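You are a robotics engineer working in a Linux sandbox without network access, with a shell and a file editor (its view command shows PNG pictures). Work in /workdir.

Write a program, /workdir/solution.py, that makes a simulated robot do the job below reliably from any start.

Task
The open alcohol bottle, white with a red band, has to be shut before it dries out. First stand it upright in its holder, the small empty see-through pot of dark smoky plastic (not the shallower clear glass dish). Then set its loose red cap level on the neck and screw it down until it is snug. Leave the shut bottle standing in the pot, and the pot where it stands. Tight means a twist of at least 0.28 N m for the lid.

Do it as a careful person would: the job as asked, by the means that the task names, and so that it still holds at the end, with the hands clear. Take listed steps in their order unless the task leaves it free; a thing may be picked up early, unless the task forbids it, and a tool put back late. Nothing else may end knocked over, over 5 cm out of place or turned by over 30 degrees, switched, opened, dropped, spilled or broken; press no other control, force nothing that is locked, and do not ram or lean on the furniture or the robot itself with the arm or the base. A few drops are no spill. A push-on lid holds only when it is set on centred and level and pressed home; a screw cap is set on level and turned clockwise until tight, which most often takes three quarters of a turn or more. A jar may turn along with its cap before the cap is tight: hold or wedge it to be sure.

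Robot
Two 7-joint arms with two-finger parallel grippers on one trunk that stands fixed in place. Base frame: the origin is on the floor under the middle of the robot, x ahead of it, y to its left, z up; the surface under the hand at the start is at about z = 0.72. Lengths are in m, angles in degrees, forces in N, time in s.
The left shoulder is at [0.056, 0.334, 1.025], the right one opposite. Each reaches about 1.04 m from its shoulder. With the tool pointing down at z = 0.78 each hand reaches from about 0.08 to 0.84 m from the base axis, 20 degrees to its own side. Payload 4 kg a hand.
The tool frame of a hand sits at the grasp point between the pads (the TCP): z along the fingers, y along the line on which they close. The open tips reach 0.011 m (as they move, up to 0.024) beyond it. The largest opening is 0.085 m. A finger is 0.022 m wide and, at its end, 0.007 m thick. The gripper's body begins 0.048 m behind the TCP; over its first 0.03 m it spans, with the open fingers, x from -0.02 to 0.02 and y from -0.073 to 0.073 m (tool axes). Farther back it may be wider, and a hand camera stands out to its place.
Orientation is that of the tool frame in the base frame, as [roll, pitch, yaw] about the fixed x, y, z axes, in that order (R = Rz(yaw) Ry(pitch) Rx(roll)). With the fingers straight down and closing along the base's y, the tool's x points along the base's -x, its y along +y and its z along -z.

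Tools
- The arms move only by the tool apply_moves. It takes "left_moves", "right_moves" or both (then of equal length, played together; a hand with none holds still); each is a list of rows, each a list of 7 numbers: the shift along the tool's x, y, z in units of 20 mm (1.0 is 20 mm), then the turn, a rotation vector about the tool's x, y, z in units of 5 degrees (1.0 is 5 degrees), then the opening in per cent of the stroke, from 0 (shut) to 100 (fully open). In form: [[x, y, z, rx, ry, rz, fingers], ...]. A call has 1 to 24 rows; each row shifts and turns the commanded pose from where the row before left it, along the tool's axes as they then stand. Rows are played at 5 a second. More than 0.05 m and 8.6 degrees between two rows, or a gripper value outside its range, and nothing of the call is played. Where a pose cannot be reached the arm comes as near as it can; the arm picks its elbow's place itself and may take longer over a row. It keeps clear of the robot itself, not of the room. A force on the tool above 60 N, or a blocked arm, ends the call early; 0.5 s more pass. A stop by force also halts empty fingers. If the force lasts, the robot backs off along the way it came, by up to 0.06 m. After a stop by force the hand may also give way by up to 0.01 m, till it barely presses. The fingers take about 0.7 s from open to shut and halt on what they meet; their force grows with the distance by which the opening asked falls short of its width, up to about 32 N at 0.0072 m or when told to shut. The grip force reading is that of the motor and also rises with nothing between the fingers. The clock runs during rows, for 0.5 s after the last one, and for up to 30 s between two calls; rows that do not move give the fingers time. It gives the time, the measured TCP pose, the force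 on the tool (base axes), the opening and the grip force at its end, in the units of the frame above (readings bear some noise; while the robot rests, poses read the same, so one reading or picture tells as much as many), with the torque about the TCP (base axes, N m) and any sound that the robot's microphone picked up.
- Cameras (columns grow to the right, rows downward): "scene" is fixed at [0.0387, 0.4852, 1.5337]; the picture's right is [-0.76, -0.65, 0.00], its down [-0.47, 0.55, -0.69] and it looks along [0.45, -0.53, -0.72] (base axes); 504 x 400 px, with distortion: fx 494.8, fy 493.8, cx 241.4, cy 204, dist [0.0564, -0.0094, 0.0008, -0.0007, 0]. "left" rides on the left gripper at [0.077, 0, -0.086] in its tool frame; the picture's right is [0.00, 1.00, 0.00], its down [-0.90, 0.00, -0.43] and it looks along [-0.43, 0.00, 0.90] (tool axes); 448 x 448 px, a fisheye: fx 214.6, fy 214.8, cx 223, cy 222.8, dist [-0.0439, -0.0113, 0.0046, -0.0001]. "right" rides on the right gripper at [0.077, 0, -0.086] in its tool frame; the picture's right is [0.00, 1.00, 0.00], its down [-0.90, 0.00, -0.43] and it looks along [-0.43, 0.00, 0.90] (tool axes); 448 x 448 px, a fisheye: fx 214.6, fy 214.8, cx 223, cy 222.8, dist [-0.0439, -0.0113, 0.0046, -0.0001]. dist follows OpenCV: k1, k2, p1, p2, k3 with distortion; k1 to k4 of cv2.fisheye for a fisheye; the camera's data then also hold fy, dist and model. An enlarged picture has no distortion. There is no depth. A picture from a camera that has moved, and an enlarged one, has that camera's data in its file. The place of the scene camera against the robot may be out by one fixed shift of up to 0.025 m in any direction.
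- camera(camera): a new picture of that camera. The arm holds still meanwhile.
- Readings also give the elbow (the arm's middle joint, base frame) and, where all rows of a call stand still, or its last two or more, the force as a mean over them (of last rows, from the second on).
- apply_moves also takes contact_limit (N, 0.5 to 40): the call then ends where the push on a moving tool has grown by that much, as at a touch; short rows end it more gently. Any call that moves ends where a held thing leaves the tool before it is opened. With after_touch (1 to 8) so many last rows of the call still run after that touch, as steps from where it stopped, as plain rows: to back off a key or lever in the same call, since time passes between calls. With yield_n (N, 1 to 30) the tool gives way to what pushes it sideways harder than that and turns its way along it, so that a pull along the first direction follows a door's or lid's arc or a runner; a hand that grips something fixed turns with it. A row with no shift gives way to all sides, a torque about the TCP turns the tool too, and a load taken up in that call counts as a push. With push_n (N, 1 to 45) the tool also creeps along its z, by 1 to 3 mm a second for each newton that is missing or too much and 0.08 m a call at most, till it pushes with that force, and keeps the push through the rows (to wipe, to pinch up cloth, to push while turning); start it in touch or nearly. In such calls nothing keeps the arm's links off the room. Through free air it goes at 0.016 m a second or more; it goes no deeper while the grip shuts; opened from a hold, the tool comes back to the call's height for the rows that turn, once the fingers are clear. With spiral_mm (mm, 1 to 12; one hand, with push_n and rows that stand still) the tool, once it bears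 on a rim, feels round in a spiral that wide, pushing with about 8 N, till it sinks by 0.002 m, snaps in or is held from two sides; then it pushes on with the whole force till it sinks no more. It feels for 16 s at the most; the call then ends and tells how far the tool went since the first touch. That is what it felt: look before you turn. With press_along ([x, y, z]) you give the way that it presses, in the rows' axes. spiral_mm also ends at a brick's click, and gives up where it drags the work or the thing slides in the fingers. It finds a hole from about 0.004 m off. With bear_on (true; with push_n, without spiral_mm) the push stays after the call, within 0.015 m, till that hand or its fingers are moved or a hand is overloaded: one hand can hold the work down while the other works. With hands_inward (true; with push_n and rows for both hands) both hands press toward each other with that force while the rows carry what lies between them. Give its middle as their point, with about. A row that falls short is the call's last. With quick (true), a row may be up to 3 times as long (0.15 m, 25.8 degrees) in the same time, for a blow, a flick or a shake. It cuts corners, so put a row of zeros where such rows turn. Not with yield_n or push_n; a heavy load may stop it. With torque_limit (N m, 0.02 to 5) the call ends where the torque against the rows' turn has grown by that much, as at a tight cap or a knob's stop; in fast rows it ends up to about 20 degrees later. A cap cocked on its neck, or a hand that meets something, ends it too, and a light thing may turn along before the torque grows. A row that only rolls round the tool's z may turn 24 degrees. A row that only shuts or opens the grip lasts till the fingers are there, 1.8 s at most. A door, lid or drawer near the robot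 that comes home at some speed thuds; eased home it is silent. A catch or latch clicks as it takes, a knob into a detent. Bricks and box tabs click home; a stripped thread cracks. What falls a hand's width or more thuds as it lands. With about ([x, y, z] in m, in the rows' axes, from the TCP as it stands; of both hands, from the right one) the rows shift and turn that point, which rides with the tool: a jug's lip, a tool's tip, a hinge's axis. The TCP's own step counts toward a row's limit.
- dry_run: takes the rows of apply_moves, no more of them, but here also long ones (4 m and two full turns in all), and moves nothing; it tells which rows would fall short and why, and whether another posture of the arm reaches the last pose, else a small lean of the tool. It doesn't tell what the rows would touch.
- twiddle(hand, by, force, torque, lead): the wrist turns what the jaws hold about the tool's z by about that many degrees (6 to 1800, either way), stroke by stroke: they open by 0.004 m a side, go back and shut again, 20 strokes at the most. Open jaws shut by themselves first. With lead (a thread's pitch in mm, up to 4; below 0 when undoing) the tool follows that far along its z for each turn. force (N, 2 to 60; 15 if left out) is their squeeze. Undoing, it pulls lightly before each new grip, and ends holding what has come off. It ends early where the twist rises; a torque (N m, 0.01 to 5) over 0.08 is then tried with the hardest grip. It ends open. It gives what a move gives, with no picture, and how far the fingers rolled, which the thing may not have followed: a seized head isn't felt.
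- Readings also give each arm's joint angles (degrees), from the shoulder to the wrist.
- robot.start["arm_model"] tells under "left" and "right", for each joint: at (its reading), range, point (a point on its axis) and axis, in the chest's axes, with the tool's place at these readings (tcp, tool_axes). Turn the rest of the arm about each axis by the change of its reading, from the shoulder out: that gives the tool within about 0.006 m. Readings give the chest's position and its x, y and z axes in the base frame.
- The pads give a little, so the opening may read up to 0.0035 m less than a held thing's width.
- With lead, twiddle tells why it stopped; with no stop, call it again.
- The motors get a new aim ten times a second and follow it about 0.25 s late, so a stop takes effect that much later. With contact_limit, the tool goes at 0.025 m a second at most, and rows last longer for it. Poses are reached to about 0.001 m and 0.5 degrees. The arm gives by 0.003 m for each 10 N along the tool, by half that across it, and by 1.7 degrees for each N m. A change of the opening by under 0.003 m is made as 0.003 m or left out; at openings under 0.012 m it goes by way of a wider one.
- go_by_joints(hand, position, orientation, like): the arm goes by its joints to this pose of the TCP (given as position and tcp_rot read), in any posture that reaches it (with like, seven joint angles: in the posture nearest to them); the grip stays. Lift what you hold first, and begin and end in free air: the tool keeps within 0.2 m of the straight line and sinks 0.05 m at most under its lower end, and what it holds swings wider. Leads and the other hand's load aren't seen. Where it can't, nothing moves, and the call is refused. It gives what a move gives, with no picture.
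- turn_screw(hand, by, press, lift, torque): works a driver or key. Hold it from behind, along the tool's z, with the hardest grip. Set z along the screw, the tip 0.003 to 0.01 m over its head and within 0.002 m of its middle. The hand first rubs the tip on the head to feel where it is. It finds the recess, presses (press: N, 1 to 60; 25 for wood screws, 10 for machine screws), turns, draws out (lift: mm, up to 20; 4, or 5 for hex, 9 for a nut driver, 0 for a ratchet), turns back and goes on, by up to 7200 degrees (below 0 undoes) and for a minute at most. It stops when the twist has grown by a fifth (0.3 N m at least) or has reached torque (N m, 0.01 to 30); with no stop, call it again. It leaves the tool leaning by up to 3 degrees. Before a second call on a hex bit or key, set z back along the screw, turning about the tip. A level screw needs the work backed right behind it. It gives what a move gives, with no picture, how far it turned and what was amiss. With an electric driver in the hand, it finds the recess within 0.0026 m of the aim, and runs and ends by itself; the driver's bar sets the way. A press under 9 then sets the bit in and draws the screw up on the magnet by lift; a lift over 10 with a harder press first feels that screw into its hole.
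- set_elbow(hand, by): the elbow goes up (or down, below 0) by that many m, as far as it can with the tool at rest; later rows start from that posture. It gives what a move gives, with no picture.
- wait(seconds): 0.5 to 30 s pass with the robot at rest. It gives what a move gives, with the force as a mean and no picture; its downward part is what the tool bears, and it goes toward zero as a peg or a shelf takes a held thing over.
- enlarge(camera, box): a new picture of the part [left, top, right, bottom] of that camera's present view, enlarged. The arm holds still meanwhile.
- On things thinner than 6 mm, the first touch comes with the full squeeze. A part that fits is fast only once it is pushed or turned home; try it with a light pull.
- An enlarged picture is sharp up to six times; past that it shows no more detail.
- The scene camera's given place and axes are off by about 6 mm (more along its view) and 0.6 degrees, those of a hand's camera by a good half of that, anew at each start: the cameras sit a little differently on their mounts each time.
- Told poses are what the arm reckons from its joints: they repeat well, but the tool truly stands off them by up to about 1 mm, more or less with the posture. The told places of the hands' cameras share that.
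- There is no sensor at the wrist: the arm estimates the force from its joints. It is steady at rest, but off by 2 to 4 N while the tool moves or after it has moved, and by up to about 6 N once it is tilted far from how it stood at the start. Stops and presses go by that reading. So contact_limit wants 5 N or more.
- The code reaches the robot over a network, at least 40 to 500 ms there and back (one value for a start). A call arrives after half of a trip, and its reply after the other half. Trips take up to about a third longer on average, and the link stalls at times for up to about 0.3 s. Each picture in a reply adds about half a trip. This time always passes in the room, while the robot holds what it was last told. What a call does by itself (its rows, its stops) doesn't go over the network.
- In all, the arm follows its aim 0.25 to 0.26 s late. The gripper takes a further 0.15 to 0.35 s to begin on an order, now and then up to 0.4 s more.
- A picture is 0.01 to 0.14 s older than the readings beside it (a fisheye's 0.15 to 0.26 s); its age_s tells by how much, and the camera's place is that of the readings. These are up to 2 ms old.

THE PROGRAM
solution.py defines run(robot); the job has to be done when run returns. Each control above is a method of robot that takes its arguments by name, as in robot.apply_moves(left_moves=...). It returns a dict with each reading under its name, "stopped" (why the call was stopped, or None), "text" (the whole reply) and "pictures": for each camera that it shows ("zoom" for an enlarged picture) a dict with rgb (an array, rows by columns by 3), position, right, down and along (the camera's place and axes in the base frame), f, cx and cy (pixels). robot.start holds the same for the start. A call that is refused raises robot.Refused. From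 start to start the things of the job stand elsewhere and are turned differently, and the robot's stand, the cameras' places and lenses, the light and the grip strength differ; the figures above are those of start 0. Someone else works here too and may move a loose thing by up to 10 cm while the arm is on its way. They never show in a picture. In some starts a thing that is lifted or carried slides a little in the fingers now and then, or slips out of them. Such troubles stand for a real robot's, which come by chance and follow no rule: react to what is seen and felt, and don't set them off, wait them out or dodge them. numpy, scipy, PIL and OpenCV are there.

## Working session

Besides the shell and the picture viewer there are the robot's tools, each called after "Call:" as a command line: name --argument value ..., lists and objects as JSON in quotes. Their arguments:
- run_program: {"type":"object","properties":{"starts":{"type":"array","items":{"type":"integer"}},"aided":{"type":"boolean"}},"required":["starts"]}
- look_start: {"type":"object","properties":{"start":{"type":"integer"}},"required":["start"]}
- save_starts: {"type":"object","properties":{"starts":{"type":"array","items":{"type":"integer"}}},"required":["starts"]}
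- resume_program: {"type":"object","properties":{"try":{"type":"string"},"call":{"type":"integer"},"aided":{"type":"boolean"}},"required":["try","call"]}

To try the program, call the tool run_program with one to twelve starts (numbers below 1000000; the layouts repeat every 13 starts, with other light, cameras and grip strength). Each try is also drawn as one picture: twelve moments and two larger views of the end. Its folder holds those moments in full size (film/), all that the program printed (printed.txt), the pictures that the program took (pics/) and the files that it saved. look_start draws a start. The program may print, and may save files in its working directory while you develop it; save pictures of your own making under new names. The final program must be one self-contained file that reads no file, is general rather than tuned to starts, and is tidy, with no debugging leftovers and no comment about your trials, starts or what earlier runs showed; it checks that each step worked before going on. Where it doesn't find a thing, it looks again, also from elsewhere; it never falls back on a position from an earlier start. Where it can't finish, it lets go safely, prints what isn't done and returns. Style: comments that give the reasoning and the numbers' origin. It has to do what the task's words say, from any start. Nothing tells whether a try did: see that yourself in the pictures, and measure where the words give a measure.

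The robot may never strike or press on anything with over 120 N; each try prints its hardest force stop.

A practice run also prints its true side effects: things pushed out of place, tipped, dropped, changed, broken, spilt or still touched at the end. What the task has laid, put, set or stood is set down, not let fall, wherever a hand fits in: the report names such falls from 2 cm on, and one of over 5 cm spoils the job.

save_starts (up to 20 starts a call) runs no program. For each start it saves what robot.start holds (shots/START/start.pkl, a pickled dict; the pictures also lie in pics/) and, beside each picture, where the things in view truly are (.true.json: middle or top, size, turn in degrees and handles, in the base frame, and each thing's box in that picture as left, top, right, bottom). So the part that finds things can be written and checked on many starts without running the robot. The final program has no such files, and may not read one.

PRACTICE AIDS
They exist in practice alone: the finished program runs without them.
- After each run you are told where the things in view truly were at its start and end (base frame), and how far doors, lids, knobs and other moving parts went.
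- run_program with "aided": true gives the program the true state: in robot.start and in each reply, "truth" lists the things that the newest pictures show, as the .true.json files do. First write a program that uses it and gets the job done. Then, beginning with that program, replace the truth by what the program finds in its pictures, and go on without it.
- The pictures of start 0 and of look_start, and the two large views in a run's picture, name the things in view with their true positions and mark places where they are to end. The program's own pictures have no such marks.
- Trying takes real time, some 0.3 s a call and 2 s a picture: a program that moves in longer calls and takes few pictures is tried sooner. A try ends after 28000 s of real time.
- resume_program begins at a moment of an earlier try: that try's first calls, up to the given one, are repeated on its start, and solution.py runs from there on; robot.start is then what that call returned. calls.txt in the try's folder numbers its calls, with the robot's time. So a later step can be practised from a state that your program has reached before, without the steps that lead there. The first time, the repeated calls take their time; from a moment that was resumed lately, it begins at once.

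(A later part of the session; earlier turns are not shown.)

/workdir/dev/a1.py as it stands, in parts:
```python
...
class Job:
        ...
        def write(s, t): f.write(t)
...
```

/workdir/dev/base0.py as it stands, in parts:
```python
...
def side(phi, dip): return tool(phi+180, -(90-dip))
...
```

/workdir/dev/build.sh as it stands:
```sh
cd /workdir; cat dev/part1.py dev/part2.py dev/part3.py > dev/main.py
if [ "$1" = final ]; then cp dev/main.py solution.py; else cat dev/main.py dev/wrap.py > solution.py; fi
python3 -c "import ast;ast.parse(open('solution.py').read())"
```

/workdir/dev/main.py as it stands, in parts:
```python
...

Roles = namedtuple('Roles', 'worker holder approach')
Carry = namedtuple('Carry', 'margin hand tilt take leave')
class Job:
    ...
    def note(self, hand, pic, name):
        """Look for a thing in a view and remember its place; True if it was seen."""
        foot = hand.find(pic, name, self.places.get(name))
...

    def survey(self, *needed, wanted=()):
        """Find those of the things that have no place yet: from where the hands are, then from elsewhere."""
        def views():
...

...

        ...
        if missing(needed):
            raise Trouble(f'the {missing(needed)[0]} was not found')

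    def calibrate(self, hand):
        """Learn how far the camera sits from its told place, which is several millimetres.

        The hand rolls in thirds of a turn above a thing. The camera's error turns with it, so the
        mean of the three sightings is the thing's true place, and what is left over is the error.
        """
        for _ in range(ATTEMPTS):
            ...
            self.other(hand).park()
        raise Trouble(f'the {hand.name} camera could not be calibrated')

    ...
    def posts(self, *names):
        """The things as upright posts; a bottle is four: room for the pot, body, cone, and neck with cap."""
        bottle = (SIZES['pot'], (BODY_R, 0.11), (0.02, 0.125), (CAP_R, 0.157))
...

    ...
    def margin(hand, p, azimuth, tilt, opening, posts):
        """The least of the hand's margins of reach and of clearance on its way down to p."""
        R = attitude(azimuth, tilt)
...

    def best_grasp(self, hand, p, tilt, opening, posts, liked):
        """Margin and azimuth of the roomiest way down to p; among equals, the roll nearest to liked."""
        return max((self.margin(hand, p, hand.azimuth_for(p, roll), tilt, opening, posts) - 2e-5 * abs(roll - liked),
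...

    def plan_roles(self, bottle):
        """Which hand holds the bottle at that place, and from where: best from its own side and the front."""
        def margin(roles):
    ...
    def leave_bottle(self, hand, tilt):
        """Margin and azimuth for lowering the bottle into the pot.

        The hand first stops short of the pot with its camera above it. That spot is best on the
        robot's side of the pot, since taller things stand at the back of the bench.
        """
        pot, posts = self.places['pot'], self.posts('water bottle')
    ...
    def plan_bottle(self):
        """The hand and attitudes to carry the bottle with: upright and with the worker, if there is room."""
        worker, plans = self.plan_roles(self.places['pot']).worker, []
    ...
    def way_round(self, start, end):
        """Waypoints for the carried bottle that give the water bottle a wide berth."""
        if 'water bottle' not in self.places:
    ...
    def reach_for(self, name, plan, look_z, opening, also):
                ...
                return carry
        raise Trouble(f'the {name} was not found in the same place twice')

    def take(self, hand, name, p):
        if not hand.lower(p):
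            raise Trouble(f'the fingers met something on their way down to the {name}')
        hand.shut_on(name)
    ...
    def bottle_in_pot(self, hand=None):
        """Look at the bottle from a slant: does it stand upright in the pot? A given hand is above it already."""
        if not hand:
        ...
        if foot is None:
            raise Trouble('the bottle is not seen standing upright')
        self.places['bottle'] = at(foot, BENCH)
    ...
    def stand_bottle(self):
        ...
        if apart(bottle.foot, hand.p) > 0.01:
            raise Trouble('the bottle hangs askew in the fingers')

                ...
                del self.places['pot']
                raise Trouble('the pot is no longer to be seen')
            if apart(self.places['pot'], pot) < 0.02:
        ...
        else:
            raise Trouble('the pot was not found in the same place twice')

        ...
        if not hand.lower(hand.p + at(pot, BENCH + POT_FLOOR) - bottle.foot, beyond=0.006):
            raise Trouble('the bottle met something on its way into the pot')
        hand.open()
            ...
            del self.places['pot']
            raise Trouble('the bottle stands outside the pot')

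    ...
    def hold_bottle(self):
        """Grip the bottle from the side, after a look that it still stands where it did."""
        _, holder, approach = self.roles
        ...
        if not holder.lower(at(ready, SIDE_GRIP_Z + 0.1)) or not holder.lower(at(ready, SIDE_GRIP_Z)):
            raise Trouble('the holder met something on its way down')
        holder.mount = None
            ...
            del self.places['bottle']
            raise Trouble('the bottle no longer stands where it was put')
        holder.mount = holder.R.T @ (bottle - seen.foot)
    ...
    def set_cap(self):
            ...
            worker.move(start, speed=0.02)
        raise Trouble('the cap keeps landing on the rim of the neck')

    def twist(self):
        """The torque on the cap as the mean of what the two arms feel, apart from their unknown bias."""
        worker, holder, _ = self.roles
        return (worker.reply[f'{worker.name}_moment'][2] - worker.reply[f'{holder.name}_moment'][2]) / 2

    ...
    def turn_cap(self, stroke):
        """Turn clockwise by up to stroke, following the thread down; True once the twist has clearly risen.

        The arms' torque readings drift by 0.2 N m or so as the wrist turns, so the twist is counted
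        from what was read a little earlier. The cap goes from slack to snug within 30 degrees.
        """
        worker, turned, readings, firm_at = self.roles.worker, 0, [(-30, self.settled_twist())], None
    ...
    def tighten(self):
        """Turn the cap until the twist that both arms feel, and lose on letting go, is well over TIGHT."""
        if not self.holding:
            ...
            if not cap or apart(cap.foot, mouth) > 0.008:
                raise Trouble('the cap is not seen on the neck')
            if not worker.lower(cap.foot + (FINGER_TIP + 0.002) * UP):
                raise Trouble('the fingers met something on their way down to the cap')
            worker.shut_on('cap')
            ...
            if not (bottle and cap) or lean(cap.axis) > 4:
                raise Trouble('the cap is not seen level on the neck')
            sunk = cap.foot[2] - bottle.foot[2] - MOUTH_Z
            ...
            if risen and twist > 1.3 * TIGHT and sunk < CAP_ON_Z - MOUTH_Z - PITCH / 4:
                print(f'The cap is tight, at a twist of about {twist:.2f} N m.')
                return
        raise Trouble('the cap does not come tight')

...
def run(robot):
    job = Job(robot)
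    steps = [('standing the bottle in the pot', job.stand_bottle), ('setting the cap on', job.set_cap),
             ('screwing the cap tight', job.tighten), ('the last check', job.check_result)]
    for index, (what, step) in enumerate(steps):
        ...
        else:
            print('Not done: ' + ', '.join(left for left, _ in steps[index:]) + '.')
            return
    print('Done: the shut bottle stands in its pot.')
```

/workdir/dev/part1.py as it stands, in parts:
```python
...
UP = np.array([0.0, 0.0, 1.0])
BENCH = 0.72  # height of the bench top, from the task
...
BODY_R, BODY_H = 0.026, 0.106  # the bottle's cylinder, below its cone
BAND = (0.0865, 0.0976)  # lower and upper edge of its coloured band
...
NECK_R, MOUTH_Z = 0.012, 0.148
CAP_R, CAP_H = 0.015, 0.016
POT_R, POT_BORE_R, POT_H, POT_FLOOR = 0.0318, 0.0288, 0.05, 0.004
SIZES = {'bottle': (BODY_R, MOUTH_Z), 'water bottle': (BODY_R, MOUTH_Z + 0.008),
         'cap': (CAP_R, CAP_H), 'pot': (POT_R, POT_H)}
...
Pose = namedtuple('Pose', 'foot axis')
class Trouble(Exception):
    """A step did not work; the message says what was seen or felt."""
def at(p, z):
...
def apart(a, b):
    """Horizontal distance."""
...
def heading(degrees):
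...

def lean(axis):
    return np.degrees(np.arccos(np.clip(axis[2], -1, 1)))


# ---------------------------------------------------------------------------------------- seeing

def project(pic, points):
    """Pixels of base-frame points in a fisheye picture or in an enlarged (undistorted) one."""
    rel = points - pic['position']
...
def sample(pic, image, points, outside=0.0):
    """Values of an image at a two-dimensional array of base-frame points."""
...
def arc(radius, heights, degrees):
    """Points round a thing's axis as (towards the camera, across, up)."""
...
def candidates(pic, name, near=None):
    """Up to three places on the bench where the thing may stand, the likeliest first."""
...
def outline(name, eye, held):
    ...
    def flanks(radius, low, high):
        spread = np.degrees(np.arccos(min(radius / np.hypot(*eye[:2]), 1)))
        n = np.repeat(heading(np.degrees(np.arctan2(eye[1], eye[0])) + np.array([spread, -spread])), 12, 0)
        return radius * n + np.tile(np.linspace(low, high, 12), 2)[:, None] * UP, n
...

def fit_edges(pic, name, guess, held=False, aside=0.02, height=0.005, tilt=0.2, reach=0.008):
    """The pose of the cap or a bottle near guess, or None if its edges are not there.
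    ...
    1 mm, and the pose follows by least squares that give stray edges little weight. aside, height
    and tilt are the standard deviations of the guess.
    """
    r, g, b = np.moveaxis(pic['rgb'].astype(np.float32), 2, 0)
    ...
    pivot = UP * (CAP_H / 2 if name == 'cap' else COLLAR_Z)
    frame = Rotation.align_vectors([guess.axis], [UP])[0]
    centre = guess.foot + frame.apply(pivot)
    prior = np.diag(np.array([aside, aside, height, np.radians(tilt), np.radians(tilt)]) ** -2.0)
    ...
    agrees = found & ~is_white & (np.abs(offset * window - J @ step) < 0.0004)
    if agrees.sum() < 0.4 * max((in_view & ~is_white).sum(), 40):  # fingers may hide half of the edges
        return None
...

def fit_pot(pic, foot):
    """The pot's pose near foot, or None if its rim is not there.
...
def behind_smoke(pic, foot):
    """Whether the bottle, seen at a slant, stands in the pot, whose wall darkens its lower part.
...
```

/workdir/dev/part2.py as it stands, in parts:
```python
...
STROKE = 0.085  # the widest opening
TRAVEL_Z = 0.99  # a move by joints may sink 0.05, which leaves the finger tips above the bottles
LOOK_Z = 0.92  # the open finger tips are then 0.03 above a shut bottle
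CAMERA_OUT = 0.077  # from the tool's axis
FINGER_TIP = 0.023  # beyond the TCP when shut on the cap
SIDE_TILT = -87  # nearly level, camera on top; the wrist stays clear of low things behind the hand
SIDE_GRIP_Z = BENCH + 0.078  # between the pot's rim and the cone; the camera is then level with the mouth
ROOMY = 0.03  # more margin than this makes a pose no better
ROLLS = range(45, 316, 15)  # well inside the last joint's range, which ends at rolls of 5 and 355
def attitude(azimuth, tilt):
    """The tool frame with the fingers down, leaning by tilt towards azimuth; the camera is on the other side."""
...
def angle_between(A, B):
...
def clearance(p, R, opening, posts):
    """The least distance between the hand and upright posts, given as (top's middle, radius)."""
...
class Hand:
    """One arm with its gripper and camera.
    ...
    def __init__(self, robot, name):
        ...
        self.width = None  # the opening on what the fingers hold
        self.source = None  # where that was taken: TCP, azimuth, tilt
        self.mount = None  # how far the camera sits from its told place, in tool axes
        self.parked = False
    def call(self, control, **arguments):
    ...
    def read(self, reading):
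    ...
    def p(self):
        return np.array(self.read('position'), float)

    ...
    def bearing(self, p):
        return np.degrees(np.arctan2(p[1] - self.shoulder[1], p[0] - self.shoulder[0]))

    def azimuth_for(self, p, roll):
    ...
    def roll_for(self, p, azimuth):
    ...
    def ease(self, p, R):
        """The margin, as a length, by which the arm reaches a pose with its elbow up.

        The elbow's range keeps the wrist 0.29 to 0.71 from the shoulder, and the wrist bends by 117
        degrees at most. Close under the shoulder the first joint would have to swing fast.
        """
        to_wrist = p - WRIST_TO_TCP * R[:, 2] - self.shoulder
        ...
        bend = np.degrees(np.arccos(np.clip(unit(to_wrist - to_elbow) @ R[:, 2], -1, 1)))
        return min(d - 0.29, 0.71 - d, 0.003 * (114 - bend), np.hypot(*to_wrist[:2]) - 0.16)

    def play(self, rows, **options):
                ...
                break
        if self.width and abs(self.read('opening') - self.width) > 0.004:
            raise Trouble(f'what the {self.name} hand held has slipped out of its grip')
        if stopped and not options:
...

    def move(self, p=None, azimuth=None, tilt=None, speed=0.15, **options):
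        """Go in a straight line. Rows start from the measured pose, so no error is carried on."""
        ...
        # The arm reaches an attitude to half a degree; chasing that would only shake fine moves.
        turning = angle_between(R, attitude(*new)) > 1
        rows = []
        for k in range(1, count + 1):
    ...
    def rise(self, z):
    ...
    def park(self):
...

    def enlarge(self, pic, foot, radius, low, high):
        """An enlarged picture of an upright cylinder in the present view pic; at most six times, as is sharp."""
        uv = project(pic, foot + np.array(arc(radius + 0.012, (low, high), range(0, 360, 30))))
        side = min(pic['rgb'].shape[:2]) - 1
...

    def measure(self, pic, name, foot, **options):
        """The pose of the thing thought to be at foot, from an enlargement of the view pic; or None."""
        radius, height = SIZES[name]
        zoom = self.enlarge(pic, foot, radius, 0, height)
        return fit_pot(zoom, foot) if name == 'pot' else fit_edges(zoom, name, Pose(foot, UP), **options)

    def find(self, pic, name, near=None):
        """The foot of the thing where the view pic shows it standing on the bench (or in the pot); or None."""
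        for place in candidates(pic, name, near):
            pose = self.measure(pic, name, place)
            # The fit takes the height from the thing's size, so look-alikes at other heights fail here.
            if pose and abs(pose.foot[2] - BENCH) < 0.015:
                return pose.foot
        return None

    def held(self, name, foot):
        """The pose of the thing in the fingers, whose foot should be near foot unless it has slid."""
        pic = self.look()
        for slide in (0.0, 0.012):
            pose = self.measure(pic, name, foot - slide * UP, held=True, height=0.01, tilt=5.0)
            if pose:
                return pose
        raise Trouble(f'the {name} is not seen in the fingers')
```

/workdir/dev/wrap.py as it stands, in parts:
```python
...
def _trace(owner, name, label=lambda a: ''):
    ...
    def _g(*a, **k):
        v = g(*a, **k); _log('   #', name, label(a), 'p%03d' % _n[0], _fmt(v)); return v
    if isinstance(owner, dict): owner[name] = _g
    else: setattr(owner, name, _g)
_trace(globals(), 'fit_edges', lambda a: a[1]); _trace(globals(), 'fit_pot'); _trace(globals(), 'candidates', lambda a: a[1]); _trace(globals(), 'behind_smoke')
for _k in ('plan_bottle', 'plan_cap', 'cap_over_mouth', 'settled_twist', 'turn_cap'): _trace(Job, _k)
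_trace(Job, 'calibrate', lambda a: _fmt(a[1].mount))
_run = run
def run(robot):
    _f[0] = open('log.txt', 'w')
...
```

```bash
cd /workdir; python3 - <<'E'
s=open('dev/part1.py').read()
s=s.replace("def fit_edges(pic, name, guess, held=False, aside=0.02, height=0.005, tilt=0.2, reach=0.008):","def fit_edges(pic, name, guess, held=False, aside=0.02, height=0.005, tilt=0.2, reach=0.008, share=0.4):")
s=s.replace('''    and tilt are the standard deviations of the guess.
''','''    and tilt are the standard deviations of the guess. The given share of the coloured edges has to
    agree; where fingers are about, they may hide half of them.
''')
s=s.replace("    if agrees.sum() < 0.4 * max((in_view & ~is_white).sum(), 40):  # fingers may hide half of the edges","    if agrees.sum() < share * max((in_view & ~is_white).sum(), 40):")
s=s.replace('''def fit_pot(pic, foot):''','''def fit_loose_cap(pic, place):
    """The cap near place, which may have fallen over: the point under its middle, and its axis; or None.

    The right outline agrees along 0.95 of its length or more, a wrong one along 0.75 at most.
    """
    for axis in [UP, *heading(np.arange(0, 180, 30.0))]:
        height = CAP_H / 2 if axis[2] else CAP_R
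        cap = fit_edges(pic, 'cap', Pose(place + height * UP - CAP_H / 2 * axis, axis),
                        tilt=0.2 if axis[2] else 20, share=0.85)
        if cap and abs(cap.axis[2] - axis[2]) < 0.15:
            # Against its 2 mm wide rim the open end's middle reads 0.7, the closed end's 0.95 or more.
            middle = cap.foot + CAP_H / 2 * cap.axis
            face = cap.axis * np.sign(cap.axis @ (pic['position'] - middle))
            rings = [arc(radius, [CAP_H / 2], range(0, 360, 10)) for radius in (0.011, 0.0137)]
            inside, rim = sample(pic, pic['rgb'][..., 0], middle + rings @ frame_of(face).as_matrix().T) + 10
            return Pose(middle - height * UP, -face if np.median(inside / rim) < 0.83 else face)
    return None


def fit_pot(pic, foot):''')
s=s.replace("    frame = Rotation.align_vectors([guess.axis], [UP])[0]\n","    frame = frame_of(guess.axis)\n")
s=s.replace('''def lean(axis):
    return np.degrees(np.arccos(np.clip(axis[2], -1, 1)))
''','''def lean(axis):
    return np.degrees(np.arccos(np.clip(axis[2], -1, 1)))


def frame_of(axis):
    """The shortest turn that takes the vertical to axis."""
    return Rotation.align_vectors([axis], [UP])[0]
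''')
open('dev/part1.py','w').write(s)

s=open('dev/part2.py').read()
i=s.index('    def measure(self')
s=s[:i]+'''    def measure(self, pic, name, foot, **options):
        """The pose of the cap or bottle that should be upright at foot, from an enlargement of pic; or None."""
        return fit_edges(self.enlarge(pic, foot, *SIZES[name]), name, Pose(foot, UP), **options)

    def find(self, pic, name, near=None):
        """The pose of the thing where the view pic shows it on the bench (or in the pot); or None."""
        for place in candidates(pic, name, near):
            zoom = self.enlarge(pic, place, *SIZES[name])
            if name.endswith('bottle'):
                pose = fit_edges(zoom, name, Pose(place, UP), share=0.7)
            else:
                pose = (fit_loose_cap if name == 'cap' else fit_pot)(zoom, place)
            # The fits take the height from the thing's size, so look-alikes at other heights fail here.
            if pose and abs(pose.foot[2] - BENCH) < 0.015:
                return pose
        return None

    def held(self, name, foot):
        """The pose of the thing in the fingers, whose foot should be near foot unless it has slid.

        From this camera the bottle's long outline tells how it leans; the cap's does not.
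        """
        pic = self.look()
        for slide in (0.0, 0.012):
            pose = self.measure(pic, name, foot - slide * UP, held=True, height=0.01,
                                tilt=5.0 if name == 'bottle' else 0.2)
            if pose:
                return pose
        raise Trouble(f'the {name} is not seen in the fingers')
'''
s=s.replace("def enlarge(self, pic, foot, radius, low, high):","def enlarge(self, pic, foot, radius, height):").replace("arc(radius + 0.012, (low, high),","arc(radius + 0.012, (0, height),")
s=s.replace('''        The elbow's range keeps the wrist 0.29 to 0.71 from the shoulder, and the wrist bends by 117
        degrees at most. Close under the shoulder the first joint would have to swing fast.
''','''        The elbow's range keeps the wrist 0.29 to 0.71 from the shoulder, and the wrist bends by 117
        degrees at most. With the wrist straight, or close under the shoulder, joints would swing fast.
''')
s=s.replace("0.003 * (114 - bend), np.hypot","0.003 * min(114 - bend, bend - 15), np.hypot")
s=s.replace('''        self.source = None  # where that was taken: TCP, azimuth, tilt
''','''        self.source = None  # that thing's name and how it was taken: TCP, azimuth, tilt
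''')
s=s.replace('''        if self.width and abs(self.read('opening') - self.width) > 0.004:
            raise''','''        if self.slipped():
            raise''')
s=s.replace('''    def move(self, p=None,''','''    def slipped(self):
        return self.width is not None and abs(self.read('opening') - self.width) > 0.004

    def move(self, p=None,''')
open('dev/part2.py','w').write(s)
E
cat > dev/part3.py <<'E'


# ------------------------------------------------------------------------------------------- job

BOTTLE_GRIP = 0.1035  # TCP over the foot: as deep as the gripper's body (0.048 behind it) allows
CARRY_FOOT_Z = BENCH + POT_H + 0.009  # the open bottle is carried no higher than the pot's rim demands
CAP_LOW_Z = BENCH + 0.066  # TCP with the cap's foot 0.04 up, just over the glass dish
CAP_HIGH_Z = 0.935  # TCP with the cap's foot 0.03 over the bottles
CAP_OPENING = 60.0  # per cent; 10 mm of room on either side of the cap
CAP_SEATED = -0.0095  # the cap's foot against the mouth when it lies on the thread
RIGHTING_TILT = -50  # the flattest at which the gripper's body stays 0.05 above the bench
PITCH = 0.004  # the cap sinks this far in a turn
TIGHT = 0.28  # N m, from the task
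LOOKOUTS = ((0.40, 0.25), (0.40, -0.20), (0.56, 0.05), (0.33, 0.0), (0.50, 0.42), (0.52, -0.30))
LOOKS = 4  # how often a thing may turn out to have been moved within one step
SETBACKS = 8  # how many steps may fail before the job is given up

Roles = namedtuple('Roles', 'worker holder approach')
# take and leave are azimuths; a cap with a spot is first set down there, tilted by spot_tilt.
Carry = namedtuple('Carry', 'margin hand tilt take leave spot spot_tilt', defaults=(None, None))


class Job:
    def __init__(self, robot):
        self.hands = Hand(robot, 'left'), Hand(robot, 'right')
        self.places = {}  # where on the bench things were last seen
        self.cap_axis = UP  # from the loose cap's open end to its top
        self.vacated = {}  # where bottle and cap were first taken from, so there is room there
        self.roles = None
        self.holding = False  # whether the holder is down beside the bottle
        self.potted = self.capped = self.tight = False
        self.setbacks = 0  # after each one, the hands come at things from another side

    def other(self, hand):
        return self.hands[hand is self.hands[0]]

    def varied(self, roll):
        return 45 + (roll - 45 + 100 * self.setbacks) % 270

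    # -- finding things

    def note(self, hand, pic, name):
        """Look for a thing in a view and remember its place; True if it was seen."""
        pose = hand.find(pic, name, self.places.get(name))
        if pose:
            self.places[name] = at(pose.foot, BENCH)
            if name == 'cap':
                self.cap_axis = pose.axis
        return bool(pose)

    def survey(self, *needed, wanted=()):
        """Find those of the things that have no place yet: from where the hands are, then from elsewhere."""
        def views():
            yield from self.hands
            for xy in LOOKOUTS:
                hand, p = self.hands[xy[1] < 0.1], at(xy, 1.04)
                self.other(hand).park()
                hand.travel(p, hand.azimuth_for(p, self.varied(50)))
                yield hand

        def missing(names):
            return [name for name in names if name not in self.places]

        for hand in views() if missing(needed + wanted) else ():
            pic = hand.look()
            for name in missing(needed + wanted):
                self.note(hand, pic, name)
            if not missing(needed + wanted):
                break
        if missing(needed):
            raise Trouble(f'the {missing(needed)[0]} was not found')

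    def calibrate(self, hand):
        """Learn how far the camera sits from its told place, which is several millimetres.

        The hand rolls in thirds of a turn above a thing. The camera's error turns with it, so the
        mean of the three sightings is the thing's true place, and what is left over is the error.
        """
        for _ in range(LOOKS):
            if hand.mount is not None:
                return
            name = max((n for n in ('bottle', 'cap', 'pot') if n in self.places),
                       key=lambda n: min(hand.ease(at(self.places[n], TRAVEL_Z), attitude(0, 0)), 0.01))
            p = at(self.places[name], LOOK_Z)
            hand.travel(p, hand.azimuth_for(p, 60))
            feet, frames = [], []
            for roll in (60, 180, 300):
                hand.move(p, hand.azimuth_for(p, roll))
                pose = hand.find(hand.look(), name, p)
                if not pose or apart(pose.foot, p) > 0.025:
                    break
                feet.append(pose.foot)
                frames.append(hand.R)
            else:
                foot = at(np.mean(feet, 0), BENCH + POT_FLOOR * (name == 'bottle' and self.potted))
                errors = np.array([R.T @ (foot - seen) for R, seen in zip(frames, feet)])
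                if errors.std(0).max() < 0.002:  # otherwise the thing was moved meanwhile
                    hand.mount, self.places[name] = errors.mean(0), at(foot, BENCH)
                    return
            del self.places[name]
            self.survey(name)
            self.other(hand).park()
        raise Trouble(f'the {hand.name} camera could not be calibrated')

    def bottle_in_pot(self, hand=None):
        """Look at the bottle from a slant: does it stand upright in the pot? A given hand is above it already."""
        if not hand:
            self.survey('bottle')
            p = at(self.places['bottle'], TRAVEL_Z)
            hand = max(self.hands, key=lambda hand: hand.ease(p, attitude(0, 0)))
            self.other(hand).park()
            hand.travel(p, hand.azimuth_for(p, self.varied(90)))
        # From 0.14 aside, the wall covers the lowest 36 mm of the bottle wherever that stands in the pot.
        spots = [self.places['bottle'] + CAMERA_OUT * heading(hand.azimuth) - 0.14 * heading(hand.azimuth + turn)
                 for turn in (0, -45, 45, -90, 90)]
        hand.move(max((at(p, LOOK_Z + 0.01) for p in spots), key=lambda p: min(hand.ease(p, hand.R), ROOMY)))
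        pic = hand.look()
        bottle = hand.find(pic, 'bottle', self.places.pop('bottle'))
        if not bottle:
            raise Trouble('the bottle is not seen standing upright')
        self.places['bottle'] = at(bottle.foot, BENCH)
        self.potted = behind_smoke(pic, bottle.foot)
        if self.potted:
            self.places.pop('pot', None)  # from now on the two are one thing
        return self.potted

    # -- planning

    def posts(self, *names):
        """The things as upright posts; a bottle is four: room for the pot, body, cone, and neck with cap."""
        bottle = (SIZES['pot'], (BODY_R, 0.11), (0.02, 0.125), (CAP_R, 0.157))
        return [(self.places[name] + h * UP, r) for name in names if name in self.places
                for r, h in (bottle if name.endswith('bottle') else (SIZES[name],))]

    @staticmethod
    def margin(hand, p, azimuth, tilt, opening, posts):
        """The least of the hand's margins of reach and of clearance on its way down to p."""
        R = attitude(azimuth, tilt)
        return min(ROOMY, hand.ease(p, R), hand.ease(at(p, TRAVEL_Z), R),
                   *(clearance(p + dz * UP, R, opening, posts) for dz in (0, 0.03, 0.06, 0.1)))

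    def best_way_down(self, hand, p, tilt, opening, posts, liked, rolls=ROLLS):
        """Margin and azimuth of the roomiest way down to p; among equals, the roll nearest to liked."""
        return max((self.margin(hand, p, hand.azimuth_for(p, roll), tilt, opening, posts) - 2e-5 * abs(roll - liked),
                    hand.azimuth_for(p, roll)) for roll in rolls)

    def plan_roles(self, bottle):
        """Which hand holds the bottle at that place, and from where: best from its own side and the front."""
        def margin(roles):
            R, back = attitude(roles.approach + 180, SIDE_TILT), 0.05 * heading(roles.approach)
            p = at(bottle, SIDE_GRIP_Z)
            return min(0.04, roles.worker.ease(at(bottle, 0.95), attitude(0, 0)),
                       *(roles.holder.ease(q, R) for q in (p, p - back, at(p - back, TRAVEL_Z))),
                       *(clearance(q, R, STROKE, self.posts('water bottle')) for q in (p, p - back))
                       ) - 5e-5 * abs(abs(roles.approach) - 65)

        return max((Roles(self.other(holder), holder, -holder.side * angle)
                    for holder in self.hands for angle in range(30, 106, 5)), key=margin)

    def leave_bottle(self, hand, tilt):
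        """Margin and azimuth for lowering the bottle into the pot.

        The hand first stops short of the pot with its camera above it. That spot is best on the
        robot's side of the pot, since taller things stand at the back of the bench.
        """
        pot, posts = self.places['pot'], self.posts('water bottle')
        p = at(pot, BENCH + POT_FLOOR + BOTTLE_GRIP)

        def rated(azimuth):
            spot = at(pot + CAMERA_OUT * heading(azimuth), CARRY_FOOT_Z + BOTTLE_GRIP)
            return min(self.margin(hand, p, azimuth, tilt, STROKE, posts),
                       self.margin(hand, spot, azimuth, tilt, 2 * BODY_R, posts),
                       *(apart(spot, top) - r - BODY_R for top, r in posts)) - 0.1 * abs(spot[0] - min(pot[0], 0.42))

        return max((rated(hand.azimuth_for(p, roll)), hand.azimuth_for(p, roll)) for roll in ROLLS)

    def plan_bottle(self):
        """The hand and attitudes to carry the bottle with: upright and with the worker, if there is room."""
        worker, plans = self.plan_roles(self.places['pot']).worker, []
        for hand in self.hands:
            for tilt in (0, 15, 30):
                there, leave = self.leave_bottle(hand, tilt)
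                here, take = self.best_way_down(hand, self.places['bottle'] + BOTTLE_GRIP * UP, tilt, STROKE,
                                                self.posts('water bottle', 'pot'),
                                                self.varied(hand.roll_for(self.places['pot'], leave)))
                plans.append(Carry(min(here, there) - 2e-4 * tilt + 0.012 * (hand is worker), hand, tilt, take, leave))
        return max(plans, key=lambda plan: plan.margin)

    def cap_grip(self, tilt):
        """The TCP over the cap, with the lowest corner of the finger tips 3 mm above the bench."""
        angle = np.radians(tilt)
        return self.places['cap'] + (0.003 + FINGER_TIP * np.cos(angle) + 0.01 * np.sin(angle)) * UP

    def plan_cap(self):
        """The hand and attitudes to carry the cap with, if possible straight to the neck.

        Over the neck the fingers stand left and right of the cap as the holder sees it, so that its
        camera has a free view, and a tilted hand leans away from the holder. A cap that has fallen
        over, or rolled out of the worker's reach, is first set down where there is room. Tilting
        the hand in between turns it from its side onto its open end, or from its top onto its side.
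        """
        cap, bottle, worker = self.places['cap'], self.places['bottle'], self.roles.worker
        posts, opening, plans = self.posts('water bottle', 'bottle'), STROKE * CAP_OPENING / 100, []
        upright, upside_down = lean(self.cap_axis) < 45, lean(self.cap_axis) > 135
        for hand in self.hands:
            rolls = ROLLS if upright or upside_down else [hand.roll_for(cap, bearing_of(-self.cap_axis))]
            for tilt in (30,) if upside_down else (0, 15, 30):
                here, take = self.best_way_down(hand, self.cap_grip(tilt), tilt, opening, posts,
                                                self.varied(hand.roll_for(cap, hand.azimuth)), rolls)
                if upright and hand is worker:
                    leave = hand.azimuth_for(bottle, hand.roll_for(bottle, self.roles.approach + 180))
                    there = self.margin(hand, bottle + 0.17 * UP, leave, tilt, opening, self.posts('water bottle'))
                    plans.append(Carry(min(here, there) - 2e-4 * tilt, hand, tilt, take, leave))
                for spot in (p for p in self.vacated.values() if not upright or apart(p, cap) > 0.03):
                    spot_tilt = tilt if upright else RIGHTING_TILT
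                    there, leave = self.best_way_down(hand, spot + 0.03 * UP, spot_tilt, opening, posts,
                                                      hand.roll_for(cap, take))
                    plans.append(Carry(min(here, there) - 2e-4 * tilt - 0.03, hand, tilt, take, leave, spot, spot_tilt))
        if not plans:
            raise Trouble('the cap lies on its side or top, and no free spot is known to right it on')
        return max(plans, key=lambda plan: plan.margin)

    def way_round(self, start, end):
        """Waypoints for the carried bottle that give the water bottle a wide berth."""
        if 'water bottle' not in self.places:
            return [end]

        def cost(way):
            # Bottle and swinging fingers need 11 cm between the two axes; each cm less trebles the cost.
            legs = [np.linspace(a, b, 40) for a, b in zip([start] + way, way)]
            return sum(0.02 + apart(leg[0], leg[-1])
                       * np.mean(3 ** np.maximum(11 - 100 * apart(leg, self.places['water bottle']), 0)) for leg in legs)

        vias = [start + d * heading(a) for d in (0.08, 0.16) for a in range(0, 360, 30)]
        return min([[end]] + [[via, end] for via in vias if 0.32 < via[0] < max(start[0], end[0])], key=cost)

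    # -- taking and carrying

    def reach_for(self, name, plan, heights, opening, also):
        """Bring a hand down over a thing, looking at each height, until it is found as the plan assumed.

        Someone may have moved it, or one of the other things that the plan rests on, on the way.
        """
        for _ in range(LOOKS):
            self.survey(name)
            hand = plan().hand
            self.other(hand).park()
            self.calibrate(hand)
            carry, before, axis = plan(), dict(self.places), self.cap_axis
            if carry.hand is not hand:
                continue
            hand.open(opening)
            hand.travel(at(self.places[name], heights[0]), carry.take, carry.tilt)
            for z in heights:
                hand.move(at(self.places[name], z), speed=0.1)
                pic = hand.look()
                if not self.note(hand, pic, name):
                    del self.places[name]
                    hand.rise(TRAVEL_Z)
                    break
                for other in also if z == heights[0] else ():
                    self.note(hand, pic, other)
                if any(apart(self.places[n], before[n]) > 0.015 for n in before) or axis @ self.cap_axis < 0.99:
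                    break
            else:
                return carry
        raise Trouble(f'the {name} was not found in the same place twice')

    def take(self, hand, name, p):
        if not hand.lower(p):
            raise Trouble(f'the fingers met something on their way down to the {name}')
        hand.shut_on(name)
        hand.source = name, hand.p, hand.azimuth, hand.tilt
        self.vacated.setdefault(name, self.places[name])

    def carry_cap(self, hand, goal, azimuth, tilt):
        """Take the cap to above goal. It stays low while the way is free, so that a slip does less harm."""
        hand.rise(CAP_LOW_Z)
        way = np.linspace(hand.p, at(goal, CAP_LOW_Z), 50)
        room = np.array([clearance(p, hand.R, 2 * CAP_R, self.posts('water bottle', 'bottle')) for p in way])
        free = np.cumprod((room > min(room[0], ROOMY) - 0.002) & (way[:, 0] < 0.52))  # the back is cluttered
        hand.move(way[max(free.sum() - 1, 0)], speed=0.08)
        hand.rise(CAP_HIGH_Z)
        hand.move(at(goal, CAP_HIGH_Z), azimuth, speed=0.1)
        hand.move(tilt=tilt)

    @staticmethod
    def align(hand, bottle, foot):
        """Move so that the held bottle's foot comes to foot, and right it if it has swung between the pads."""
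        swing = np.degrees(np.arcsin(bottle.axis @ heading(hand.azimuth)))
        tilt = hand.tilt + (np.clip(swing, -15, 15) if abs(swing) > 1.5 else 0)
        turn = attitude(hand.azimuth, tilt) @ attitude(hand.azimuth, hand.tilt).T
        hand.move(foot + turn @ (hand.p - bottle.foot), tilt=tilt, speed=0.04)

    # -- step 1: the bottle into the pot

    def stand_bottle(self):
        if self.vacated and self.bottle_in_pot():
            return
        self.survey('bottle', 'pot', wanted=() if self.setbacks else ('water bottle',))
        carry = self.reach_for('bottle', self.plan_bottle, (LOOK_Z,), 100.0, also=('water bottle', 'pot'))
        hand = carry.hand
        self.take(hand, 'bottle', self.places['bottle'] + BOTTLE_GRIP * UP)
        hand.move(at(hand.p, CARRY_FOOT_Z + BOTTLE_GRIP), speed=0.04)
        bottle = hand.held('bottle', hand.p - BOTTLE_GRIP * UP)
        if apart(bottle.foot, hand.p) > 0.01:
            raise Trouble('the bottle hangs askew in the fingers')

        for _ in range(LOOKS):  # carry it slowly to where the camera looks straight into the pot
            pot, azimuth, drop = self.places['pot'], self.leave_bottle(hand, carry.tilt)[1], hand.p[2] - bottle.foot[2]
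            hand.rise(CARRY_FOOT_Z + drop)
            way = self.way_round(hand.p, at(pot + CAMERA_OUT * heading(azimuth), hand.p[2]))
            for p in way:
                hand.move(p, azimuth if p is way[-1] else None, speed=0.06)
            bottle = hand.held('bottle', hand.p - drop * UP)
            if not self.note(hand, hand.look(), 'pot'):
                del self.places['pot']
                raise Trouble('the pot is no longer to be seen')
            if apart(self.places['pot'], pot) < 0.02:
                break
        else:
            raise Trouble('the pot was not found in the same place twice')

        # Pot and bottle are measured by the same camera, so its errors cancel; the play is 2.8 mm.
        pot, drop = self.places['pot'], hand.p[2] - bottle.foot[2]
        hand.rise(CARRY_FOOT_Z + drop)
        bottle = Pose(at(bottle.foot, hand.p[2] - drop), bottle.axis)
        for _ in range(3):
            self.align(hand, bottle, at(pot, CARRY_FOOT_Z))
            bottle = hand.held('bottle', at(pot, CARRY_FOOT_Z))
            if apart(bottle.foot, pot) < 0.0015 and lean(bottle.axis) < 2:
                break
        if not hand.lower(hand.p + at(pot, BENCH + POT_FLOOR) - bottle.foot, beyond=0.006):
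            raise Trouble('the bottle met something on its way into the pot')
        hand.open()
        hand.rise(LOOK_Z)
        self.places['bottle'] = pot
        if not self.bottle_in_pot(hand):
            del self.places['pot']
            raise Trouble('the bottle stands outside the pot')

    # -- step 2: the cap onto the neck

    @property
    def mouth(self):
        return self.places['bottle'] + (POT_FLOOR + MOUTH_Z) * UP

    def hold_bottle(self):
        """Grip the bottle from the side, after a look that it still stands where it did."""
        _, holder, approach = self.roles
        bottle = self.places['bottle'] + POT_FLOOR * UP
        ready = at(bottle - 0.05 * heading(approach), TRAVEL_Z)
        holder.open()
        holder.travel(ready, approach + 180, SIDE_TILT)
        self.holding = True
        if not holder.lower(at(ready, SIDE_GRIP_Z + 0.1)) or not holder.lower(at(ready, SIDE_GRIP_Z)):
            raise Trouble('the holder met something on its way down')
        # The worker's camera has placed the bottle to a millimetre; the rest is this camera's error.
        holder.mount = None
        seen = holder.measure(holder.look(), 'bottle', bottle)
        if not seen or apart(seen.foot, bottle) > 0.015:
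            del self.places['bottle']
            raise Trouble('the bottle no longer stands where it was put')
        holder.mount = holder.R.T @ (bottle - seen.foot)
        # The TCP stops 4 mm short of the axis, as the finger tips advance while they shut.
        holder.move(at(bottle - 0.004 * heading(approach), SIDE_GRIP_Z), speed=0.05)
        holder.shut_on('bottle')

    def neck_view(self, hand, height):
        """An enlarged picture of the neck with the cap that high over it, and where it shows the mouth."""
        zoom = hand.enlarge(hand.look(), self.mouth + (BAND[0] - MOUTH_Z) * UP, CAP_R,
                            MOUTH_Z - BAND[0] + height + CAP_H)
        bottle = fit_edges(zoom, 'bottle', Pose(self.mouth - MOUTH_Z * UP, UP), reach=0.006)
        if not bottle:
            raise Trouble(f'the {hand.name} camera does not see the neck')
        return zoom, bottle.foot + MOUTH_Z * bottle.axis

    def cap_over_mouth(self, guess):
        """Where the held cap's foot is, counted from the middle of the mouth.

        Cap and neck are fitted in the same picture, so that the camera's own errors cancel. The
        worker's camera is sure to 0.1 mm across its steep line of sight but only to 1 mm along it;
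        the holder's, which looks level, gives the height and so settles that.
        """
        worker, holder, _ = self.roles
        holder.call('wait', seconds=0.5)  # pictures are up to 0.26 s old
        zoom, mouth = self.neck_view(worker, guess[2])
        above = fit_edges(zoom, 'cap', Pose(mouth + guess, UP), held=True, aside=0.005, height=0.01)
        if not above:
            raise Trouble('the cap is not seen in the fingers')
        offset, sight = above.foot - mouth, above.foot + CAP_H / 2 * UP - zoom['position']
        zoom, mouth = self.neck_view(holder, offset[2])
        beside = fit_edges(zoom, 'cap', Pose(mouth + offset, UP), held=True, aside=0.001, tilt=5.0, reach=0.006)
        if not beside or lean(beside.axis) > 4:
            raise Trouble('the cap is not seen level in the fingers')
        return offset + sight * (beside.foot[2] - mouth[2] - offset[2]) / sight[2]

    def fetch_cap(self):
        """End with the cap upright in the worker's fingers; returns the plan that it was taken by."""
        for _ in range(LOOKS):
            carry = self.reach_for('cap', self.plan_cap, (LOOK_Z, BENCH + 0.09), CAP_OPENING, also=('water bottle',))
            self.take(carry.hand, 'cap', self.cap_grip(carry.tilt))
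            if carry.spot is None:
                return carry
            self.carry_cap(carry.hand, carry.spot, carry.leave, carry.spot_tilt)
            if not carry.hand.lower(carry.spot + 0.03 * UP, beyond=0.015):
                raise Trouble('the cap met something on its way down to the bench')
            carry.hand.open(CAP_OPENING)
            carry.hand.rise(CAP_HIGH_Z)
            carry.hand.move(tilt=0)
            del self.places['cap']
        raise Trouble('the cap does not come to stand upright')

    def set_cap(self):
        self.survey('bottle')
        self.roles = worker, _, approach = self.plan_roles(self.places['bottle'])
        carry = self.fetch_cap()
        drop = (worker.p[2] - BENCH) * UP
        # The worker waits beyond the bottle while the holder comes in.
        self.carry_cap(worker, self.mouth + 0.12 * heading(approach), carry.leave, carry.tilt)
        self.hold_bottle()
        drop = worker.p - worker.held('cap', worker.p - drop).foot
        worker.move(at(self.mouth + drop, CAP_HIGH_Z), speed=0.1)
        offset = 0.006 * UP
        worker.move(self.mouth + offset + drop, speed=0.04)

        # The cap passes the rim only within about 1 mm. If it lands on the rim although it looked
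        # centred, the aim is shifted a little along the holder's line of sight, the least sure axis.
        for nudge in (0, 0, 0.0008, -0.0008, 0.0016, -0.0016):
            aim = 0.003 * UP + nudge * heading(approach)
            for _ in range(4):
                offset = self.cap_over_mouth(offset)
                if apart(offset, aim) < 0.0004 and offset[2] < 0.005:
                    break
                worker.move(worker.p + aim - offset, speed=0.02)
                offset = aim
            start = worker.p
            worker.lower(start + (CAP_SEATED - offset[2]) * UP, beyond=0.005, speed=0.01)
            # Let go only of a cap that is seen to sit on the thread: off the rim it would fall.
            if self.cap_over_mouth(offset + worker.p - start)[2] < 0.6 * CAP_SEATED:
                worker.open(CAP_OPENING)
                del self.places['cap']
                self.capped = True
                return
            worker.move(start, speed=0.02)
        raise Trouble('the cap keeps landing on the rim of the neck')

    # -- step 3: screwing it down

    def twist(self):
        """The torque on the cap as the mean of what the two arms feel, apart from their unknown bias."""
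        worker, holder, _ = self.roles
        return (worker.reply[f'{worker.name}_moment'][2] - worker.reply[f'{holder.name}_moment'][2]) / 2

    def settled_twist(self):
        readings = []
        for _ in range(3):
            self.roles.worker.call('wait', seconds=0.5)
            readings.append(self.twist())
        return np.mean(readings)

    def turn_cap(self, stroke):
        """Turn clockwise by up to stroke, following the thread down; True once the twist has clearly risen.

        The arms' torque readings drift by 0.2 N m or so as the wrist turns, so the twist is counted
        from what was read a little earlier. The cap goes from slack to snug within 30 degrees.
        """
        worker, turned, readings, firm_at = self.roles.worker, 0, [(-30, self.settled_twist())], None
        twist = 0.0
        while turned < stroke:
            step = 4 if twist > 0.15 else 8
            worker.play([[0, 0, PITCH * step / 360 / 0.02, 0, 0, step / 5]])
            turned, worker.azimuth = turned + step, worker.azimuth - step
            slack = [value for angle, value in readings if angle <= (firm_at or turned) - 24][-4:]
            readings.append((turned, self.twist()))
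            twist = np.mean([value for _, value in readings[-2:]]) - np.median(slack)
            firm_at = (firm_at or turned) if twist > (0.2 if firm_at else TIGHT) else None
            # Weak fingers slip on the cap before the twist reaches the full mark.
            if twist > 1.8 * TIGHT or (firm_at and turned >= firm_at + 24):
                return True
        return False

    def tighten(self):
        """Turn the cap until the twist that both arms feel, and lose on letting go, is well over TIGHT."""
        if not self.holding:
            self.survey('bottle')
            self.roles = worker, holder, _ = self.plan_roles(self.places['bottle'])
            holder.park()
            self.calibrate(worker)
            self.bottle_in_pot()
            worker.park()
            self.hold_bottle()
            worker.open(CAP_OPENING)
            worker.travel(at(self.mouth, LOOK_Z), worker.azimuth_for(self.mouth, 180))
        worker, holder, _ = self.roles
        sunk = CAP_SEATED
        for _ in range(6):
            worker.rise(LOOK_Z)
            # Clockwise is towards lower azimuths: begin at the end of the wrist's range that leaves 310 degrees.
            worker.move(at(self.mouth, LOOK_Z), worker.azimuth_for(self.mouth, 180 + 155 * worker.side), 0)
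            cap = worker.measure(worker.look(), 'cap', self.mouth + sunk * UP, height=0.001, share=0.7)
            if not cap or apart(cap.foot, self.mouth) > 0.008:
                self.capped = False
                raise Trouble('the cap is not seen on the neck')
            if not worker.lower(cap.foot + (FINGER_TIP + 0.002) * UP):
                raise Trouble('the fingers met something on their way down to the cap')
            worker.shut_on('cap')
            risen = self.turn_cap(304)
            loaded = self.settled_twist()
            worker.open(CAP_OPENING)
            # Neither arm moves while the fingers open, so their bias drops out of this difference.
            twist = loaded - self.settled_twist()
            worker.rise(LOOK_Z)
            zoom, mouth = self.neck_view(holder, sunk)
            cap = fit_edges(zoom, 'cap', Pose(mouth + sunk * UP, UP), aside=0.001, tilt=5.0)
            if not cap or lean(cap.axis) > 4:
                raise Trouble('the cap is not seen level on the neck')
            sunk = cap.foot[2] - mouth[2]
            # A cap that is merely jammed would not have sunk along the thread.
            if risen and twist > 1.3 * TIGHT and sunk < CAP_SEATED - PITCH / 4:
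                print(f'The cap is tight, at a twist of about {twist:.2f} N m.')
                self.tight = True
                return
        raise Trouble('the cap does not come tight')

    # -- letting go

    def release_bottle(self):
        """The worker makes way, then the holder opens, backs off and parks."""
        worker, holder, approach = self.roles
        if not worker.source or worker.slipped():
            self.put_down(worker)
        else:
            worker.rise(CAP_HIGH_Z)
        worker.move(at(holder.p + 0.15 * heading(approach), worker.p[2]), speed=0.1)
        if holder.width:
            holder.open()
            holder.move(holder.p - 0.05 * heading(approach), speed=0.05)
        holder.open()
        holder.park()
        self.holding = False

    def put_down(self, hand):
        """Empty a hand and raise it. A thing that it still holds goes back where it was taken."""
        name, p, azimuth, tilt = hand.source or (None,) * 4
        if name and not hand.slipped():
            if name == 'cap':
                self.carry_cap(hand, p, azimuth, tilt)
            elif apart(hand.p, p) > 0.003:
                hand.rise(CARRY_FOOT_Z + BOTTLE_GRIP + 0.01)
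                for q in self.way_round(hand.p, at(p, hand.p[2])):
                    hand.move(q, azimuth, tilt, speed=0.06)
            hand.lower(p, beyond=0.005)
        elif name == 'bottle' and hand.read('opening') > NECK_R:
            hand.width = None  # the fingers have caught the neck, and the bottle may hang from them
            hand.lower(at(hand.p, BENCH + MOUTH_Z - 0.01))
        hand.open(100.0 if name == 'bottle' else max(hand.grip, CAP_OPENING))
        hand.rise(TRAVEL_Z)
        self.places.pop(name, None)

    def clear_hands(self):
        if self.holding:
            self.release_bottle()
        for hand in self.hands:
            self.put_down(hand)

    def steps_left(self):
        return [(what, step) for what, step, done in (
            ('standing the bottle in the pot', self.stand_bottle, self.potted),
            ('setting the cap on', self.set_cap, self.capped),
            ('screwing the cap tight', self.tighten, self.tight)) if not done]


def run(robot):
    job = Job(robot)
    troubles = Trouble, robot.Refused
    while job.setbacks < SETBACKS:
        try:
            job.clear_hands()
            while job.steps_left():
                job.steps_left()[0][1]()
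            job.clear_hands()
            if job.bottle_in_pot():
                job.clear_hands()
                print('Done: the shut bottle stands in its pot.')
                return
        except troubles as trouble:
            print(f'Setback: {trouble}.')
        job.setbacks += 1
    try:
        job.clear_hands()
    except troubles as trouble:
        print(f'The hands could not be taken clear: {trouble}.')
    print('Not done: ' + (', '.join(what for what, _ in job.steps_left()) or 'the last look at the bottle') + '.')
E
python3 - <<'E'
s=open('/workdir/dev/part1.py').read()
s=s.replace('''def lean(axis):''','''def bearing_of(v):
    return np.degrees(np.arctan2(v[1], v[0]))


def lean(axis):''')
s=s.replace("heading(np.degrees(np.arctan2(eye[1], eye[0])) + np.array","heading(bearing_of(eye) + np.array")
open('/workdir/dev/part1.py','w').write(s)
s=open('/workdir/dev/part2.py').read()
s=s.replace("        return np.degrees(np.arctan2(p[1] - self.shoulder[1], p[0] - self.shoulder[0]))","        return bearing_of(p - self.shoulder)")
s=s.replace('''        turning = angle_between(R, attitude(*new)) > 1
''','''        turning = angle_between(R, attitude(*new)) > 1 or np.linalg.norm(new - old) > 1
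        if not turning and np.linalg.norm(p - start) < 0.0002:
            return False
''')
open('/workdir/dev/part2.py','w').write(s)
s=open('/workdir/dev/wrap.py').read()
s=s.replace("_trace(globals(), 'fit_pot');","_trace(globals(), 'fit_pot'); _trace(globals(), 'fit_loose_cap');")
s=s.replace("v = g(*a, **k); _log(","v = g(*a, **k)\n        if v is not None or 'fit_loose' not in _where(): _log(").replace("_fmt(v)); return v","_fmt(v))\n        return v")
s=s.replace("_run = run\n","_init = Trouble.__init__\ndef _tinit(s, *a): _log('   !!! TROUBLE', a); _init(s, *a)\nTrouble.__init__ = _tinit\n_run = run\n")
open('/workdir/dev/wrap.py','w').write(s)
E
sh dev/build.sh; tail -22 dev/wrap.py
```

```text
    if isinstance(v, np.ndarray): return str(np.round(v*1e3, 1).tolist())
    if isinstance(v, (tuple, list)): return '(' + ', '.join(map(_fmt, v)) + ')'
    if isinstance(v, float): return '%.3f' % v
    return str(v)
def _trace(owner, name, label=lambda a: ''):
    g = owner[name] if isinstance(owner, dict) else getattr(owner, name)
    def _g(*a, **k):
        v = g(*a, **k)
        if v is not None or 'fit_loose' not in _where(): _log('   #', name, label(a), 'p%03d' % _n[0], _fmt(v))
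        return v
    if isinstance(owner, dict): owner[name] = _g
    else: setattr(owner, name, _g)
_trace(globals(), 'fit_edges', lambda a: a[1]); _trace(globals(), 'fit_pot'); _trace(globals(), 'fit_loose_cap'); _trace(globals(), 'candidates', lambda a: a[1]); _trace(globals(), 'behind_smoke')
for _k in ('plan_bottle', 'plan_cap', 'cap_over_mouth', 'settled_twist', 'turn_cap'): _trace(Job, _k)
_trace(Job, 'calibrate', lambda a: _fmt(a[1].mount))
_init = Trouble.__init__
def _tinit(s, *a): _log('   !!! TROUBLE', a); _init(s, *a)
Trouble.__init__ = _tinit
_run = run
def run(robot):
    _f[0] = open('log.txt', 'w')
    _run(_Robot(robot))
```

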